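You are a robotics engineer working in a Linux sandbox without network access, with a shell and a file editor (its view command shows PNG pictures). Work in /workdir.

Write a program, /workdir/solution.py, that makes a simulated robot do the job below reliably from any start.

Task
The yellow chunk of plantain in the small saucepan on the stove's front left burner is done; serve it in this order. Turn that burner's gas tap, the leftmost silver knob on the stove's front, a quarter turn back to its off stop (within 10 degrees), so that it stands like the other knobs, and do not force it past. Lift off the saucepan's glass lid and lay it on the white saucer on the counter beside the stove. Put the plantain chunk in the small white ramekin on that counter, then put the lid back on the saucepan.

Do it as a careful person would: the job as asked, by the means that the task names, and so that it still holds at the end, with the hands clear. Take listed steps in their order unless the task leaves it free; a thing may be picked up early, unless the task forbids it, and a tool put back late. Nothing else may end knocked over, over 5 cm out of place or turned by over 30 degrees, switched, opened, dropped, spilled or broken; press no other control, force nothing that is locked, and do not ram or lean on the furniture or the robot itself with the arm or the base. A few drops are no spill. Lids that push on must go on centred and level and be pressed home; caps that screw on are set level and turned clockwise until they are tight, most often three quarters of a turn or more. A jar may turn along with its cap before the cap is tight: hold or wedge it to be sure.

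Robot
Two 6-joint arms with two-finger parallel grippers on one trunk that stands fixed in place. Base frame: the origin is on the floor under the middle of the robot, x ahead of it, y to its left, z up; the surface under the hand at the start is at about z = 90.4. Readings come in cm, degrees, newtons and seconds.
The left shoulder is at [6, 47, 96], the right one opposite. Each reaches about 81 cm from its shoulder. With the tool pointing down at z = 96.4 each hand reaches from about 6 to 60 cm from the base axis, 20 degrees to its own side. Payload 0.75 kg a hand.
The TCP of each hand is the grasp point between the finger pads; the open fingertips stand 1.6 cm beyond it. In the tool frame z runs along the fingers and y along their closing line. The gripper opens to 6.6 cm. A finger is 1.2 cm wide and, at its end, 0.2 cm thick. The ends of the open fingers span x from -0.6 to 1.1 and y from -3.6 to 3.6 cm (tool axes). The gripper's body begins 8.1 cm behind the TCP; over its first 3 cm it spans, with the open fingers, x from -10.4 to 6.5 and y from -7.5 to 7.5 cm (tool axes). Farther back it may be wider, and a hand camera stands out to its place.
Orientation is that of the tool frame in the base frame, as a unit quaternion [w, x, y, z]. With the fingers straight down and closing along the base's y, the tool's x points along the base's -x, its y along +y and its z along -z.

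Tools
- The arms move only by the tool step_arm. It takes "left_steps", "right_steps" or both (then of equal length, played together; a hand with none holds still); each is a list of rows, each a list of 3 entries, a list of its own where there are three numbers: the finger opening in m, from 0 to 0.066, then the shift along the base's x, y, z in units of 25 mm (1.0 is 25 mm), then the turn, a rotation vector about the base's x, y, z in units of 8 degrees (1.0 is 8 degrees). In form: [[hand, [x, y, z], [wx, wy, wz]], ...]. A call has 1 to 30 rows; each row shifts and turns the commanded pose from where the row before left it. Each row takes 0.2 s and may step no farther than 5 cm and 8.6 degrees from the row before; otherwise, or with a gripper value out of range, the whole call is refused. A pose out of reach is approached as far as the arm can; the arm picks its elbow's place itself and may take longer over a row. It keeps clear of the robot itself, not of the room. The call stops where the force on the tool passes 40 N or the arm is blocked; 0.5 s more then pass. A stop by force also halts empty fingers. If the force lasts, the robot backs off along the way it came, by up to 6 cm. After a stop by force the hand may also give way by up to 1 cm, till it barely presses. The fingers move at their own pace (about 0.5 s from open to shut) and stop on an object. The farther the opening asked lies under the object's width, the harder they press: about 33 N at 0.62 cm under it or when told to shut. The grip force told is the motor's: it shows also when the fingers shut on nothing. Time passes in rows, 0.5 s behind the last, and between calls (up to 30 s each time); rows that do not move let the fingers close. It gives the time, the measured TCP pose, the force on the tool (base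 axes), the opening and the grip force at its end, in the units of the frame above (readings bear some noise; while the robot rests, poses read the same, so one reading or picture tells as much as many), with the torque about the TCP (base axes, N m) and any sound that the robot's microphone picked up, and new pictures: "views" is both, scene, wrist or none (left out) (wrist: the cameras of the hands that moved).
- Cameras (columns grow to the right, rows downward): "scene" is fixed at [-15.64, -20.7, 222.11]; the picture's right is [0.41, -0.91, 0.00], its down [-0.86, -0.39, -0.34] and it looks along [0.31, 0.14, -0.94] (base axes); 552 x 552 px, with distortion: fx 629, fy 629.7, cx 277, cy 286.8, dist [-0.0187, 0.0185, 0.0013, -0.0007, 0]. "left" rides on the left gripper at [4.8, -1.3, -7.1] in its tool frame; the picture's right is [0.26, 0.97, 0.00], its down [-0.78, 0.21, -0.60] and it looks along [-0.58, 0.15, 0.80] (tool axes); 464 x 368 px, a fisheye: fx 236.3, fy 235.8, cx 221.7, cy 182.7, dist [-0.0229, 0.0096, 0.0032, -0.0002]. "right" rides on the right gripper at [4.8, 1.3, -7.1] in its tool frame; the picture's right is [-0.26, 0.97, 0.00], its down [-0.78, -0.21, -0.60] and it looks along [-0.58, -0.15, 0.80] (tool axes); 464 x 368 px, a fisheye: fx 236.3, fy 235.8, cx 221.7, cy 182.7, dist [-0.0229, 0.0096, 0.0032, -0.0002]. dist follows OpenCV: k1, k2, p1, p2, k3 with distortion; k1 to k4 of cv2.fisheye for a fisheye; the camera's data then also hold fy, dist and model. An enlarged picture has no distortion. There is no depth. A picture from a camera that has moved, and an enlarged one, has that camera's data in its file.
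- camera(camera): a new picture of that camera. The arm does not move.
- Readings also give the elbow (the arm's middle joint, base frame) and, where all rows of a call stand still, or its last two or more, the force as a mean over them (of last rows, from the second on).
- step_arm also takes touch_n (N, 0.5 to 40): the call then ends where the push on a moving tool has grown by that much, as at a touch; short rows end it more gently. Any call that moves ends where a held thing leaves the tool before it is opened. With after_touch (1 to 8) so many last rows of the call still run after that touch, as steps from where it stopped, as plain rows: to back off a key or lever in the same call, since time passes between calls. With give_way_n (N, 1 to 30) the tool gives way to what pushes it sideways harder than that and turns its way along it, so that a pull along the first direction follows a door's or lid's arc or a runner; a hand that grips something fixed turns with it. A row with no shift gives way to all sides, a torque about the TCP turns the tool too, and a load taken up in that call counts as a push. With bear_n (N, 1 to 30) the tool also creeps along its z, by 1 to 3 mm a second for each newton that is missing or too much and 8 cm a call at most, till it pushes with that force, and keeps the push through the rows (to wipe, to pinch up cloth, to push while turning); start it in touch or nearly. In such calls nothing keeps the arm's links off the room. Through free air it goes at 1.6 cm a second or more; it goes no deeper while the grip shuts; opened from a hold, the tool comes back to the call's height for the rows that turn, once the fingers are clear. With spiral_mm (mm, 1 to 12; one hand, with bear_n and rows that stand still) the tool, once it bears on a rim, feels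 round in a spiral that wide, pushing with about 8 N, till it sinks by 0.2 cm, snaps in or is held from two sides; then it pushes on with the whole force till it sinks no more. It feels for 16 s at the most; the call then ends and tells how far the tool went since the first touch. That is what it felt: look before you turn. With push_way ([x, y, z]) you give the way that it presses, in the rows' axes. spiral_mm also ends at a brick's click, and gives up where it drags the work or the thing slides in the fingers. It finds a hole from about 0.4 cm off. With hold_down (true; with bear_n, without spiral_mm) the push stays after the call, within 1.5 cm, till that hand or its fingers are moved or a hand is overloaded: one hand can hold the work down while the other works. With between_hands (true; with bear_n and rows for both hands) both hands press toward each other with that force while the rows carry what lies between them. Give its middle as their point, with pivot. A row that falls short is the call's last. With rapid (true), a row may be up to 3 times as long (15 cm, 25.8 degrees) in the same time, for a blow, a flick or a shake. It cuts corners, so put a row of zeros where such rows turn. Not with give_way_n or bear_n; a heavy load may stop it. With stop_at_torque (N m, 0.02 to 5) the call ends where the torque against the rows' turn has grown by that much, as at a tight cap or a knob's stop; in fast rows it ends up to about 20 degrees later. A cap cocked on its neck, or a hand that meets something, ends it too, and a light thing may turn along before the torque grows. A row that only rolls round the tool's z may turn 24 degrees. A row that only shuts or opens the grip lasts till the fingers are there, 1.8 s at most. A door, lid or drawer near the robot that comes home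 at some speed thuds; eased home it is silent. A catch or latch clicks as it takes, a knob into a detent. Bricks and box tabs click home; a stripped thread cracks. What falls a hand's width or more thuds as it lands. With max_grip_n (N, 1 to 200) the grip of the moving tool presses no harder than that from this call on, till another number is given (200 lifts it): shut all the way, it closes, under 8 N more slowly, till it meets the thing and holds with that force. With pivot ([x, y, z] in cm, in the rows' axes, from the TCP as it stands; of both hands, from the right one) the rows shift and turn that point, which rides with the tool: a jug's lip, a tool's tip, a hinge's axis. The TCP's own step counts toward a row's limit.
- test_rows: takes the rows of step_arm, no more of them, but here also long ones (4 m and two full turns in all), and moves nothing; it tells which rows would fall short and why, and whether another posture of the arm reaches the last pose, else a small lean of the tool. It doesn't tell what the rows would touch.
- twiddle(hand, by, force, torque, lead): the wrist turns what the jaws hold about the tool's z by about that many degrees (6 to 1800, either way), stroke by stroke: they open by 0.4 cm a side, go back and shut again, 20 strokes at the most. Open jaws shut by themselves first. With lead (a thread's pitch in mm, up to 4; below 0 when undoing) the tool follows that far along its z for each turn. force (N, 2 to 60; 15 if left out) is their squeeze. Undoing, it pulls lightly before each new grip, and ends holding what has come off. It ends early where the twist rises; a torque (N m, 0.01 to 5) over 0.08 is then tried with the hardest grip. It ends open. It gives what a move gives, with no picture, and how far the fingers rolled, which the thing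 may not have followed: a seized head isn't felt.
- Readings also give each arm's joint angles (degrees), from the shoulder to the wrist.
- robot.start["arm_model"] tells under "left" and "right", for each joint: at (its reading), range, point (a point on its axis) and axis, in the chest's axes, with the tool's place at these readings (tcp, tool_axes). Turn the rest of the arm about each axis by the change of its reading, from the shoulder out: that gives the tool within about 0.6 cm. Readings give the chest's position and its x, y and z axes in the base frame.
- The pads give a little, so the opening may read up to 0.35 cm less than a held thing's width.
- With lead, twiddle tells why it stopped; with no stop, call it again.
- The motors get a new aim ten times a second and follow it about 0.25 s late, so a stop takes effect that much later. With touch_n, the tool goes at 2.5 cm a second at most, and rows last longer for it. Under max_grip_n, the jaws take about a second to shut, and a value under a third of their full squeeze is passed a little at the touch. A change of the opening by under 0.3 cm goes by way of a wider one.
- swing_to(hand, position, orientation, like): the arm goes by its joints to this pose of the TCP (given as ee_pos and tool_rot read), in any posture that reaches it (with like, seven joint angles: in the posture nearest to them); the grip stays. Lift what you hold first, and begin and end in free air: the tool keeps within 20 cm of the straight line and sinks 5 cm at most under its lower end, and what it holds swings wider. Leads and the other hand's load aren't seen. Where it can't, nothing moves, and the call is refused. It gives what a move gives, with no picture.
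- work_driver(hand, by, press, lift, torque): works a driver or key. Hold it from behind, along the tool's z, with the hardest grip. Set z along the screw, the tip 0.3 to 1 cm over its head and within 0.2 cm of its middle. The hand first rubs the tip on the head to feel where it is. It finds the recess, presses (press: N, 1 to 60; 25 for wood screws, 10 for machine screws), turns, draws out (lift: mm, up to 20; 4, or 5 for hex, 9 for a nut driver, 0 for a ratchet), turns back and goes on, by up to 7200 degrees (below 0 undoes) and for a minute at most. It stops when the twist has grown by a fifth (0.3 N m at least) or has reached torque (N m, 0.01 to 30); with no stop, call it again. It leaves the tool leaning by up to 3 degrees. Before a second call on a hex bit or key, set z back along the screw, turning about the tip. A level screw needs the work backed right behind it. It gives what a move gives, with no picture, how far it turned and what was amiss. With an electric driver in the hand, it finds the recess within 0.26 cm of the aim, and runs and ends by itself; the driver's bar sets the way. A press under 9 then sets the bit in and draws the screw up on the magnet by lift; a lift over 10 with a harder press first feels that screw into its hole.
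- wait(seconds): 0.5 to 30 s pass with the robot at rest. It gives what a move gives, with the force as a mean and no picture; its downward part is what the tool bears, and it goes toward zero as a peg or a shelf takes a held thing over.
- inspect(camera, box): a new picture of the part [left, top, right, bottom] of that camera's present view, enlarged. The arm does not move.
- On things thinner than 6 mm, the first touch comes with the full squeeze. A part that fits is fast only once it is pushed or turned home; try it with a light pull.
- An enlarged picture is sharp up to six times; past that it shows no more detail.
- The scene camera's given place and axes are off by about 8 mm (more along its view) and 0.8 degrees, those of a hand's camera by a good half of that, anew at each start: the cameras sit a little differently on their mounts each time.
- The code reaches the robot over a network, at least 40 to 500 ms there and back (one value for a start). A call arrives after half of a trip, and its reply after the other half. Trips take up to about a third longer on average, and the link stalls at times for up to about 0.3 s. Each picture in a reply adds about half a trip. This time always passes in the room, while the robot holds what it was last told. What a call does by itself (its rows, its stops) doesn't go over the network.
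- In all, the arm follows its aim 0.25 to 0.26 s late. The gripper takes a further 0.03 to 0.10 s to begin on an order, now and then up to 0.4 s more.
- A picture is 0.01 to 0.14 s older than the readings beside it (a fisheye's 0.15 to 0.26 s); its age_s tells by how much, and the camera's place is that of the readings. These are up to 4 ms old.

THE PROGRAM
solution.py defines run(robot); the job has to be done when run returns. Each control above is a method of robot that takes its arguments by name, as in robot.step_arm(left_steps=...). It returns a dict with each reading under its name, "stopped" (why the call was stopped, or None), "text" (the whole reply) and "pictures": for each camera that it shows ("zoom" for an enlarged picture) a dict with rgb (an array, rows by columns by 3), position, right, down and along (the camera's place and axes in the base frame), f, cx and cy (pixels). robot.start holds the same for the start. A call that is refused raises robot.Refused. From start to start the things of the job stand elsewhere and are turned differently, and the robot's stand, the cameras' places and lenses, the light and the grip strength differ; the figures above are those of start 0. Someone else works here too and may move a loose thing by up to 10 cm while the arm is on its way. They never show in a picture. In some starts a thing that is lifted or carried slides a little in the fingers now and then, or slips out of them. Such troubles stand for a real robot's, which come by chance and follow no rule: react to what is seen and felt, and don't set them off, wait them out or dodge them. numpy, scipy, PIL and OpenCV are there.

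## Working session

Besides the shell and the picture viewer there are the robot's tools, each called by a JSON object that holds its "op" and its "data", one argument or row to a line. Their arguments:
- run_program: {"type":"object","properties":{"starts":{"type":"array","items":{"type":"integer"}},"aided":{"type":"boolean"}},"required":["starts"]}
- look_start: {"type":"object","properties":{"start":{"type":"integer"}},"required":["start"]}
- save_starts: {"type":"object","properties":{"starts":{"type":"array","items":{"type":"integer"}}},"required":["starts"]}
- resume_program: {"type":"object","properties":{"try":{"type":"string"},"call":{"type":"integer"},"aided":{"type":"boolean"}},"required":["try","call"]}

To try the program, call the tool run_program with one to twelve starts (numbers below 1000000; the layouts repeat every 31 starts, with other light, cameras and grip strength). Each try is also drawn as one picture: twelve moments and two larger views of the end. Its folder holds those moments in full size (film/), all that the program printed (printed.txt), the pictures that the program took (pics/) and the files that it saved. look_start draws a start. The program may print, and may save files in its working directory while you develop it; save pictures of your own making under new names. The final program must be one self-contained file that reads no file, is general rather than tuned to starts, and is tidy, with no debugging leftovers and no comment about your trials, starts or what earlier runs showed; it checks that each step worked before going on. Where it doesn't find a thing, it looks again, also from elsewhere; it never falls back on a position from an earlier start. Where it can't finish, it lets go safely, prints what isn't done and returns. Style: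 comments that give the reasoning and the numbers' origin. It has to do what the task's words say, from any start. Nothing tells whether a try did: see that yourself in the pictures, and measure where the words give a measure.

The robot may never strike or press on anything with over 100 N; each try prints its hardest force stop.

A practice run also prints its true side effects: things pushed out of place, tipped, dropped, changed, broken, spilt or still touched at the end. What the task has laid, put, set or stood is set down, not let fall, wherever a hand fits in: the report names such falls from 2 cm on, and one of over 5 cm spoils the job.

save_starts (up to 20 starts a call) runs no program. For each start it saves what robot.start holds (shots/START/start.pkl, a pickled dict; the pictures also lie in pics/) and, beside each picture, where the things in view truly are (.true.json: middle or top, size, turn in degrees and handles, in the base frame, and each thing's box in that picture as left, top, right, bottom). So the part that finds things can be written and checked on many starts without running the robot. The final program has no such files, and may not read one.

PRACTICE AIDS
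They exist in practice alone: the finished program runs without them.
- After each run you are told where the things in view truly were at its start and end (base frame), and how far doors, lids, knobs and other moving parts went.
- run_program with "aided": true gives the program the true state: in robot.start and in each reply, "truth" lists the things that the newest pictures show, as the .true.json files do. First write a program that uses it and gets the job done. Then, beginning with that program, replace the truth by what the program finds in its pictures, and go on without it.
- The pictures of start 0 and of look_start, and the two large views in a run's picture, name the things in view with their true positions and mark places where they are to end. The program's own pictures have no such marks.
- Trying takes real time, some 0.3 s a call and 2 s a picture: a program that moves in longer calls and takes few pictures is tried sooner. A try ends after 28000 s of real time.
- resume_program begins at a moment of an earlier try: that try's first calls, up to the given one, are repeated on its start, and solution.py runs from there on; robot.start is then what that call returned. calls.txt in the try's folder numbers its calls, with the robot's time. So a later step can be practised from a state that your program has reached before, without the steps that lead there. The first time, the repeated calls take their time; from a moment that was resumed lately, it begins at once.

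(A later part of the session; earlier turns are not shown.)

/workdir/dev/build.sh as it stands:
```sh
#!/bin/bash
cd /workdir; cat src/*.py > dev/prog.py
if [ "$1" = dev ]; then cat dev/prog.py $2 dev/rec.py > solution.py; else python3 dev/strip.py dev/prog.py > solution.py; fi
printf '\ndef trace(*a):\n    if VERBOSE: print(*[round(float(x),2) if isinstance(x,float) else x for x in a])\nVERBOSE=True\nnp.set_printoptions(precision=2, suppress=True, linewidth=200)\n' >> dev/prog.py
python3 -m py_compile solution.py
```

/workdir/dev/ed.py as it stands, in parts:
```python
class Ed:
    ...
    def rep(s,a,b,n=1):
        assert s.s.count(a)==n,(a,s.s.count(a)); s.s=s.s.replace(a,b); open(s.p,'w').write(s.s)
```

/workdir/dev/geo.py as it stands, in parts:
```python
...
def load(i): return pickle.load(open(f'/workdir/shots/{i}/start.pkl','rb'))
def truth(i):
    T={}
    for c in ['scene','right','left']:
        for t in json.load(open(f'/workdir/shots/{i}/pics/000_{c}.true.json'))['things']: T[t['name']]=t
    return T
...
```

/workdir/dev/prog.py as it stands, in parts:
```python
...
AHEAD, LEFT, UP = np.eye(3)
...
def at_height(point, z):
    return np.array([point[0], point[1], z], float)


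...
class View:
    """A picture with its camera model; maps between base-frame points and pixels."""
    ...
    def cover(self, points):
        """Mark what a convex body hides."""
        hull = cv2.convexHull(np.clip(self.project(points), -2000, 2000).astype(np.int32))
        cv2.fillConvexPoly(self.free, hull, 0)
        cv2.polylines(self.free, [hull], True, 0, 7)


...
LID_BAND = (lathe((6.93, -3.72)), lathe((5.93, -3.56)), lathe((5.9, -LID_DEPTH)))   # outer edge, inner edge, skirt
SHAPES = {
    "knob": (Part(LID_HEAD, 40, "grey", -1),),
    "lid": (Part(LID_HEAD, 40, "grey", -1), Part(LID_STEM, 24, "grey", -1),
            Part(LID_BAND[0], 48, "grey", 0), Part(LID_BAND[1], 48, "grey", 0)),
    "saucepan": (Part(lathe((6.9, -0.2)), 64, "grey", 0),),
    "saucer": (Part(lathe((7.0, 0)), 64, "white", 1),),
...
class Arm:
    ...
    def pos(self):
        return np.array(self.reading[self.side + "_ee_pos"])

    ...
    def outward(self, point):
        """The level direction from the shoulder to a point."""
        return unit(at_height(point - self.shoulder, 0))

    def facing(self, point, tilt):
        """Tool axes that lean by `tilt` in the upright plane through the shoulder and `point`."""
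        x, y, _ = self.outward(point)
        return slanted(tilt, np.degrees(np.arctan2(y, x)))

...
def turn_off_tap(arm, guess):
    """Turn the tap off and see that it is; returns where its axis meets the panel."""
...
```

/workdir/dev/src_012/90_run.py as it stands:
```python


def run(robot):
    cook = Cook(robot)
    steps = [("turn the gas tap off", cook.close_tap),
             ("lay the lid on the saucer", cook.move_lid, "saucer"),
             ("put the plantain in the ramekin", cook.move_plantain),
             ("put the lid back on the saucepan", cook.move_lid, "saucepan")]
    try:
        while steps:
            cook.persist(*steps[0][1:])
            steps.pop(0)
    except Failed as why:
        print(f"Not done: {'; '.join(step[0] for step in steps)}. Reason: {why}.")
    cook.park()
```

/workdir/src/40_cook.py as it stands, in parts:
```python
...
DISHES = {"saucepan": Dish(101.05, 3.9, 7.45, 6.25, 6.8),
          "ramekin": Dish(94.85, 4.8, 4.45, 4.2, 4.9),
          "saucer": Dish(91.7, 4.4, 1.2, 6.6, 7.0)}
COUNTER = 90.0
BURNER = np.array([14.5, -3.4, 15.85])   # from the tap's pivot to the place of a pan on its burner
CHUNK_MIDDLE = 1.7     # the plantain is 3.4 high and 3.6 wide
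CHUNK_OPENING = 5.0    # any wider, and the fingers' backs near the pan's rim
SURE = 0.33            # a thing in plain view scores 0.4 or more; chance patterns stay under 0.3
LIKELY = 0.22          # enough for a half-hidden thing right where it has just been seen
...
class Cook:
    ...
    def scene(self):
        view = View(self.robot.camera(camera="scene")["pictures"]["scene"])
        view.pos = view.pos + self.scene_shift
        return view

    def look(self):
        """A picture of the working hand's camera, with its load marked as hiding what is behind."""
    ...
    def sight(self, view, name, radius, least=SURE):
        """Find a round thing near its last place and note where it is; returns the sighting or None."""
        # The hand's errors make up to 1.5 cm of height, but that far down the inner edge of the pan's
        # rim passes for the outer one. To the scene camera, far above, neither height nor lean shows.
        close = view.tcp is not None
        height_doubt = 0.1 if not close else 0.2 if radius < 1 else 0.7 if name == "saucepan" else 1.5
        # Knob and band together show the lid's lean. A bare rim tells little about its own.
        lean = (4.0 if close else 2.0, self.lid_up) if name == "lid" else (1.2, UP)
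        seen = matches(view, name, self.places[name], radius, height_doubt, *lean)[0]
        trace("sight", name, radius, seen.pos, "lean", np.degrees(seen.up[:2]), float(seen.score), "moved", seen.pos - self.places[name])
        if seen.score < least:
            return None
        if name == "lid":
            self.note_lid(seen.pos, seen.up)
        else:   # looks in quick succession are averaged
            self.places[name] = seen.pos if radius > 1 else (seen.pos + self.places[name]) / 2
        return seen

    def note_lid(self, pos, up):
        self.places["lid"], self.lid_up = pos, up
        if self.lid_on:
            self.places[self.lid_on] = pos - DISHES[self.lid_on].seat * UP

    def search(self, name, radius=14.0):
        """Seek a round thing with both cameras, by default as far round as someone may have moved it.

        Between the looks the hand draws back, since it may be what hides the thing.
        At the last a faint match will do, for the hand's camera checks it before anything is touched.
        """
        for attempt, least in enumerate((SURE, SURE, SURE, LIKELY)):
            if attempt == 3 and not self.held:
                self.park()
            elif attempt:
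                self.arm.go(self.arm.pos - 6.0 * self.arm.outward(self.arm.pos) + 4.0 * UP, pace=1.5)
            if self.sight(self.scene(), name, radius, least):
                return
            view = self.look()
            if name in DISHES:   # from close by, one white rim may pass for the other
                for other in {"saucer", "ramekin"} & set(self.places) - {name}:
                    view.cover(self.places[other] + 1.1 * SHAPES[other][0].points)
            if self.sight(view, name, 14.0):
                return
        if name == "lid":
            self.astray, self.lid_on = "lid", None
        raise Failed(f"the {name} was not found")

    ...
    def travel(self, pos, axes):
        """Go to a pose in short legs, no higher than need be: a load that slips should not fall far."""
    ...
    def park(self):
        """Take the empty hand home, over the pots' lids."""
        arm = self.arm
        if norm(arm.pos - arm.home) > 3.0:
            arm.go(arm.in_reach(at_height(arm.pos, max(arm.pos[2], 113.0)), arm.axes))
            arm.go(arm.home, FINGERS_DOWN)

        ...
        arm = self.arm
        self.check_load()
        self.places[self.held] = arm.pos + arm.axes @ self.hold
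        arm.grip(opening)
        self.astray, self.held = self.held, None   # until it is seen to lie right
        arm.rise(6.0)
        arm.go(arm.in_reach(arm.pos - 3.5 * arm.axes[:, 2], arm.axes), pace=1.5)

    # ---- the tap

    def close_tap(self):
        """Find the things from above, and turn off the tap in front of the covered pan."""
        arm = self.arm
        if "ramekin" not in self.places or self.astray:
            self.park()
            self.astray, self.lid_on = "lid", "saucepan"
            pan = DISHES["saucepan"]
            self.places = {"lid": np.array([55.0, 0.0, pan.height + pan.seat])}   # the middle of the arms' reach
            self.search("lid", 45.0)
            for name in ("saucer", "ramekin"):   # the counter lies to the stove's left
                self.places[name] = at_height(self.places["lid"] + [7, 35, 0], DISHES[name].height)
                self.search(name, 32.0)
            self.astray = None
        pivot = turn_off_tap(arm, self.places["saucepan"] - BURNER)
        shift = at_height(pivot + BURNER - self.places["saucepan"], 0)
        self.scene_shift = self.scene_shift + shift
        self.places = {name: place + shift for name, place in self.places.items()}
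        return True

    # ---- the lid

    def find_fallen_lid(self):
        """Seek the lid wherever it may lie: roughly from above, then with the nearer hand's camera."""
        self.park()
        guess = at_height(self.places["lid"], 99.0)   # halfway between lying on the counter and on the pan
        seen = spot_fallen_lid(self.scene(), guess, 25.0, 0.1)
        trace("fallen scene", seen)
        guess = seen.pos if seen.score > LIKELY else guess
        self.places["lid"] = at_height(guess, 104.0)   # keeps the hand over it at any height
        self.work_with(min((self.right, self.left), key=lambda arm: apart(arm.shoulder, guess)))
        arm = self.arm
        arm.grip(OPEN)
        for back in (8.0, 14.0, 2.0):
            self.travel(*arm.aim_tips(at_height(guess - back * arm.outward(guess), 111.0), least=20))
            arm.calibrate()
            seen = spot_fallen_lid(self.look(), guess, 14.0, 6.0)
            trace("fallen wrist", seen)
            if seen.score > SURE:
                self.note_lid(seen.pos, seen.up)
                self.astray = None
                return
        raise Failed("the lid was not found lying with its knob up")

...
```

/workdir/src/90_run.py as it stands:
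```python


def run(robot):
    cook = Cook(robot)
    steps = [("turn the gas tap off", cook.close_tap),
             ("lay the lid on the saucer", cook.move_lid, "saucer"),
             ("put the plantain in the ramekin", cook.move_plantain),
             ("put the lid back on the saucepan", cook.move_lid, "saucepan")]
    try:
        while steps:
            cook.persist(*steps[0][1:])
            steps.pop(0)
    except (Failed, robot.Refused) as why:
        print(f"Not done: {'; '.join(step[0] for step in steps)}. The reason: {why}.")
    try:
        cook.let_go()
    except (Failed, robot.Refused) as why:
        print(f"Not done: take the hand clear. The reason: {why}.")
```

View /workdir/dev/a.png

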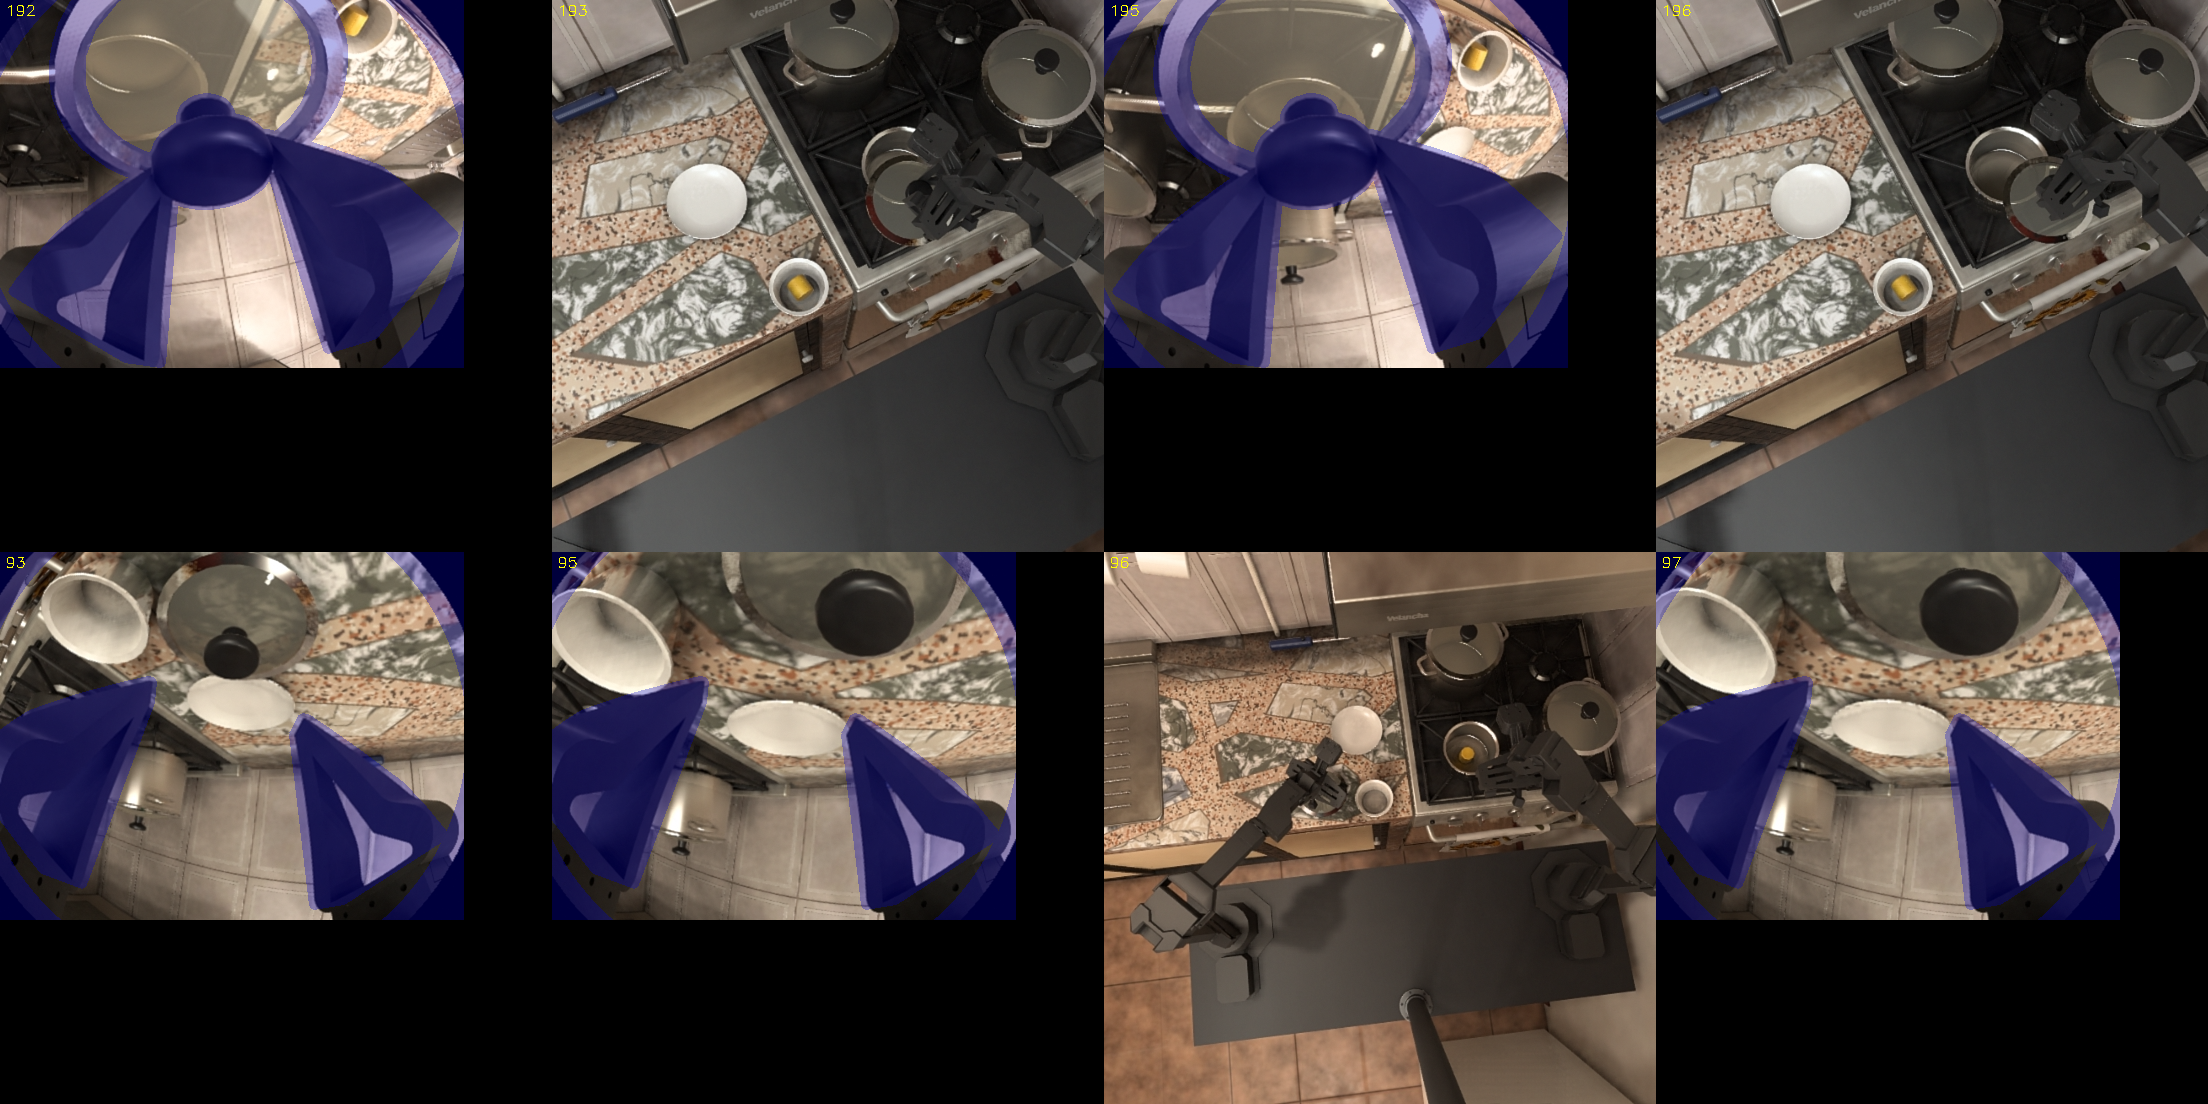

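```bash
cd /workdir/dev; python3 - <<'E'
from ed import Ed
e=Ed('src/40_cook.py')
e.rep('''        view = View(self.robot.camera(camera="scene")["pictures"]["scene"])
        view.pos = view.pos + self.scene_shift
''','''        """A picture of the scene camera. A held lid is left out of it, since its ring passes for the pan's."""
        view = View(self.robot.camera(camera="scene")["pictures"]["scene"])
        view.pos = view.pos + self.scene_shift
        if self.held == "lid":
            view.cover(self.arm.pos + 1.15 * LID_BAND[0])
''')
a=e.s.index('        Between the looks the hand draws back'); b=e.s.index('        if name == "lid":\n            self.astray, self.lid_on = "lid", None')
e.rep(e.s[a:b],'''        Between the looks the hand goes to other places, since it may be what hides the thing.
        At the last a faint match will do, for it is checked from close by before anything is touched.
        """
        arm = self.arm
        for aside, least in ((None, SURE), (0, SURE), (12, SURE), (-12, LIKELY)):
            if aside is not None:
                way = arm.outward(self.places[name])
                vantage = at_height(self.places[name] - 18.0 * way + aside * np.cross(UP, way), OVER_POTS)
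                self.travel(vantage, arm.axes if self.held else arm.facing(vantage, 25))
            if self.sight(self.scene(), name, radius, least):
                return
            view = self.look()
            if name in DISHES:   # from close by, one white rim may pass for the other
                for other in {"saucer", "ramekin"} & set(self.places) - {name}:
                    view.cover(self.places[other] + 1.1 * SHAPES[other][0].points)
            if self.sight(view, name, radius):
                return
''')
e.rep('max(arm.pos[2], 113.0)','max(arm.pos[2], OVER_POTS)')
e.rep('''COUNTER = 90.0
''','''COUNTER = 90.0
OVER_POTS = 113.0      # with the TCP this high the fingertips clear the tallest pot (110.8)
''')
a=e.s.index('    def close_tap(self):'); b=e.s.index('    # ---- the lid\n')
e.rep(e.s[a:b],'''    def close_tap(self):
        """Find the covered pan in the right arm's reach, and turn off the tap in front of it."""
        arm, pan = self.arm, DISHES["saucepan"]
        self.park()
        self.astray, self.lid_on = None, "saucepan"
        self.note_lid(at_height(arm.home + [20.0, 12.0, 0], pan.height + pan.seat), UP)
        self.search("lid", 30.0)
        pivot = turn_off_tap(arm, self.places["saucepan"] - BURNER)
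        # The hand's camera has now placed the stove exactly, which shows the scene camera's error.
        shift = at_height(pivot + BURNER - self.places["saucepan"], 0)
        self.scene_shift = self.scene_shift + shift
        self.note_lid(self.places["lid"] + shift, UP)
        return True

    def find_dishes(self):
        """Find the saucer and the ramekin on the counter to the stove's left."""
        self.park()
        for name in ("saucer", "ramekin"):
            self.places[name] = at_height(self.places["saucepan"] + [4.0, 33.0, 0], DISHES[name].height)
            self.search(name, 28.0)
        return True

''')
e.rep('    # ---- the tap\n','    # ---- the tap and the dishes\n')
e.rep('if seen.score > SURE:\n                self.note_lid','if seen.score > SURE + 0.05:   # so many leans give chance more room\n                self.note_lid')
e=Ed('src/90_run.py')
e.rep('''             ("lay the lid on''','''             ("find the saucer and the ramekin", cook.find_dishes),
             ("lay the lid on''')
E
./build.sh dev; python3 - <<'E'
import geo,numpy as np
R=[]
for i in range(31):
    T=geo.truth(i); T=T if isinstance(T,dict) else {t['name']:t for t in T}
    p=np.array(T['saucepan lid']['centre']); R.append(np.r_[p[:2],(T['saucer']['centre']-p)[:2],(T['ramekin']['centre']-p)[:2],geo.load(i)['right_ee_pos']])
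R=np.array(R); print(R.min(0),R.max(0))
E
```

```text
[ 43.5  -40.8    7.1   22.2   -9.7   22.    25.41 -47.79 116.87] [ 53.5  -20.8   14.3   35.2   -4.1   36.3   33.03 -17.94 120.95]
```

{"op": "save_starts", "data": {
  "starts": [40,41,42,43,44,45,46,47,48,49,50,51,52,53,54,55,56,57,58,59]
}}

```text
shots/40: start.pkl, pics/000_scene.true.json, pics/000_right.true.json, pics/000_left.true.json
shots/41: start.pkl, pics/000_scene.true.json, pics/000_right.true.json, pics/000_left.true.json
shots/42: start.pkl, pics/000_scene.true.json, pics/000_right.true.json, pics/000_left.true.json
shots/43: start.pkl, pics/000_scene.true.json, pics/000_right.true.json, pics/000_left.true.json
shots/44: start.pkl, pics/000_scene.true.json, pics/000_right.true.json, pics/000_left.true.json
shots/45: start.pkl, pics/000_scene.true.json, pics/000_right.true.json, pics/000_left.true.json
shots/46: start.pkl, pics/000_scene.true.json, pics/000_right.true.json, pics/000_left.true.json
shots/47: start.pkl, pics/000_scene.true.json, pics/000_right.true.json, pics/000_left.true.json
shots/48: start.pkl, pics/000_scene.true.json, pics/000_right.true.json, pics/000_left.true.json
shots/49: start.pkl, pics/000_scene.true.json, pics/000_right.true.json, pics/000_left.true.json
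shots/50: start.pkl, pics/000_scene.true.json, pics/000_right.true.json, pics/000_left.true.json
shots/51: start.pkl, pics/000_scene.true.json, pics/000_right.true.json, pics/000_left.true.json
shots/52: start.pkl, pics/000_scene.true.json, pics/000_right.true.json, pics/000_left.true.json
shots/53: start.pkl, pics/000_scene.true.json, pics/000_right.true.json, pics/000_left.true.json
shots/54: start.pkl, pics/000_scene.true.json, pics/000_right.true.json, pics/000_left.true.json
shots/55: start.pkl, pics/000_scene.true.json, pics/000_right.true.json, pics/000_left.true.json
shots/56: start.pkl, pics/000_scene.true.json, pics/000_right.true.json, pics/000_left.true.json
shots/57: start.pkl, pics/000_scene.true.json, pics/000_right.true.json, pics/000_left.true.json
shots/58: start.pkl, pics/000_scene.true.json, pics/000_right.true.json, pics/000_left.true.json
shots/59: start.pkl, pics/000_scene.true.json, pics/000_right.true.json, pics/000_left.true.json
```

{"op": "save_starts", "data": {
  "starts": [60,61,62,63,64,65,66,67,68,69,70,71,72,73,74,75,76,77,78,79]
}}

```text
shots/60: start.pkl, pics/000_scene.true.json, pics/000_right.true.json, pics/000_left.true.json
shots/61: start.pkl, pics/000_scene.true.json, pics/000_right.true.json, pics/000_left.true.json
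shots/62: start.pkl, pics/000_scene.true.json, pics/000_right.true.json, pics/000_left.true.json
shots/63: start.pkl, pics/000_scene.true.json, pics/000_right.true.json, pics/000_left.true.json
shots/64: start.pkl, pics/000_scene.true.json, pics/000_right.true.json, pics/000_left.true.json
shots/65: start.pkl, pics/000_scene.true.json, pics/000_right.true.json, pics/000_left.true.json
shots/66: start.pkl, pics/000_scene.true.json, pics/000_right.true.json, pics/000_left.true.json
shots/67: start.pkl, pics/000_scene.true.json, pics/000_right.true.json, pics/000_left.true.json
shots/68: start.pkl, pics/000_scene.true.json, pics/000_right.true.json, pics/000_left.true.json
shots/69: start.pkl, pics/000_scene.true.json, pics/000_right.true.json, pics/000_left.true.json
shots/70: start.pkl, pics/000_scene.true.json, pics/000_right.true.json, pics/000_left.true.json
shots/71: start.pkl, pics/000_scene.true.json, pics/000_right.true.json, pics/000_left.true.json
shots/72: start.pkl, pics/000_scene.true.json, pics/000_right.true.json, pics/000_left.true.json
shots/73: start.pkl, pics/000_scene.true.json, pics/000_right.true.json, pics/000_left.true.json
shots/74: start.pkl, pics/000_scene.true.json, pics/000_right.true.json, pics/000_left.true.json
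shots/75: start.pkl, pics/000_scene.true.json, pics/000_right.true.json, pics/000_left.true.json
shots/76: start.pkl, pics/000_scene.true.json, pics/000_right.true.json, pics/000_left.true.json
shots/77: start.pkl, pics/000_scene.true.json, pics/000_right.true.json, pics/000_left.true.json
shots/78: start.pkl, pics/000_scene.true.json, pics/000_right.true.json, pics/000_left.true.json
shots/79: start.pkl, pics/000_scene.true.json, pics/000_right.true.json, pics/000_left.true.json
```

{"op": "save_starts", "data": {
  "starts": [80,81,82,83,84,85,86,87,88,89,90,91,92,93,94,95,96,97,98,99]
}}

```text
shots/80: start.pkl, pics/000_scene.true.json, pics/000_right.true.json, pics/000_left.true.json
shots/81: start.pkl, pics/000_scene.true.json, pics/000_right.true.json, pics/000_left.true.json
shots/82: start.pkl, pics/000_scene.true.json, pics/000_right.true.json, pics/000_left.true.json
shots/83: start.pkl, pics/000_scene.true.json, pics/000_right.true.json, pics/000_left.true.json
shots/84: start.pkl, pics/000_scene.true.json, pics/000_right.true.json, pics/000_left.true.json
shots/85: start.pkl, pics/000_scene.true.json, pics/000_right.true.json, pics/000_left.true.json
shots/86: start.pkl, pics/000_scene.true.json, pics/000_right.true.json, pics/000_left.true.json
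shots/87: start.pkl, pics/000_scene.true.json, pics/000_right.true.json, pics/000_left.true.json
shots/88: start.pkl, pics/000_scene.true.json, pics/000_right.true.json, pics/000_left.true.json
shots/89: start.pkl, pics/000_scene.true.json, pics/000_right.true.json, pics/000_left.true.json
shots/90: start.pkl, pics/000_scene.true.json, pics/000_right.true.json, pics/000_left.true.json
shots/91: start.pkl, pics/000_scene.true.json, pics/000_right.true.json, pics/000_left.true.json
shots/92: start.pkl, pics/000_scene.true.json, pics/000_right.true.json, pics/000_left.true.json
shots/93: start.pkl, pics/000_scene.true.json, pics/000_right.true.json, pics/000_left.true.json
shots/94: start.pkl, pics/000_scene.true.json, pics/000_right.true.json, pics/000_left.true.json
shots/95: start.pkl, pics/000_scene.true.json, pics/000_right.true.json, pics/000_left.true.json
shots/96: start.pkl, pics/000_scene.true.json, pics/000_right.true.json, pics/000_left.true.json
shots/97: start.pkl, pics/000_scene.true.json, pics/000_right.true.json, pics/000_left.true.json
shots/98: start.pkl, pics/000_scene.true.json, pics/000_right.true.json, pics/000_left.true.json
shots/99: start.pkl, pics/000_scene.true.json, pics/000_right.true.json, pics/000_left.true.json
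```

```bash
cd /workdir && ls && wc -l src/* && cat src/90_run.py && cat dev/build.sh
```

```text
__pycache__
dev
pics
runs
shots
solution.py
src
start0
  217 src/10_base.py
  173 src/15_shapes.py
  179 src/20_arm.py
  184 src/30_tap.py
  506 src/40_cook.py
   19 src/90_run.py
 1278 total


def run(robot):
    cook = Cook(robot)
    steps = [("turn the gas tap off", cook.close_tap),
             ("find the saucer and the ramekin", cook.find_dishes),
             ("lay the lid on the saucer", cook.move_lid, "saucer"),
             ("put the plantain in the ramekin", cook.move_plantain),
             ("put the lid back on the saucepan", cook.move_lid, "saucepan")]
    try:
        while steps:
            cook.persist(*steps[0][1:])
            steps.pop(0)
    except (Failed, robot.Refused) as why:
        print(f"Not done: {'; '.join(step[0] for step in steps)}. The reason: {why}.")
    try:
        cook.let_go()
    except (Failed, robot.Refused) as why:
        print(f"Not done: take the hand clear. The reason: {why}.")
#!/bin/bash
cd /workdir; cat src/*.py > dev/prog.py
if [ "$1" = dev ]; then cat dev/prog.py $2 dev/rec.py > solution.py; else python3 dev/strip.py dev/prog.py > solution.py; fi
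printf '\ndef trace(*a):\n    if VERBOSE: print(*[round(float(x),2) if isinstance(x,float) else x for x in a])\nVERBOSE=True\nnp.set_printoptions(precision=2, suppress=True, linewidth=200)\n' >> dev/prog.py
python3 -m py_compile solution.py
```

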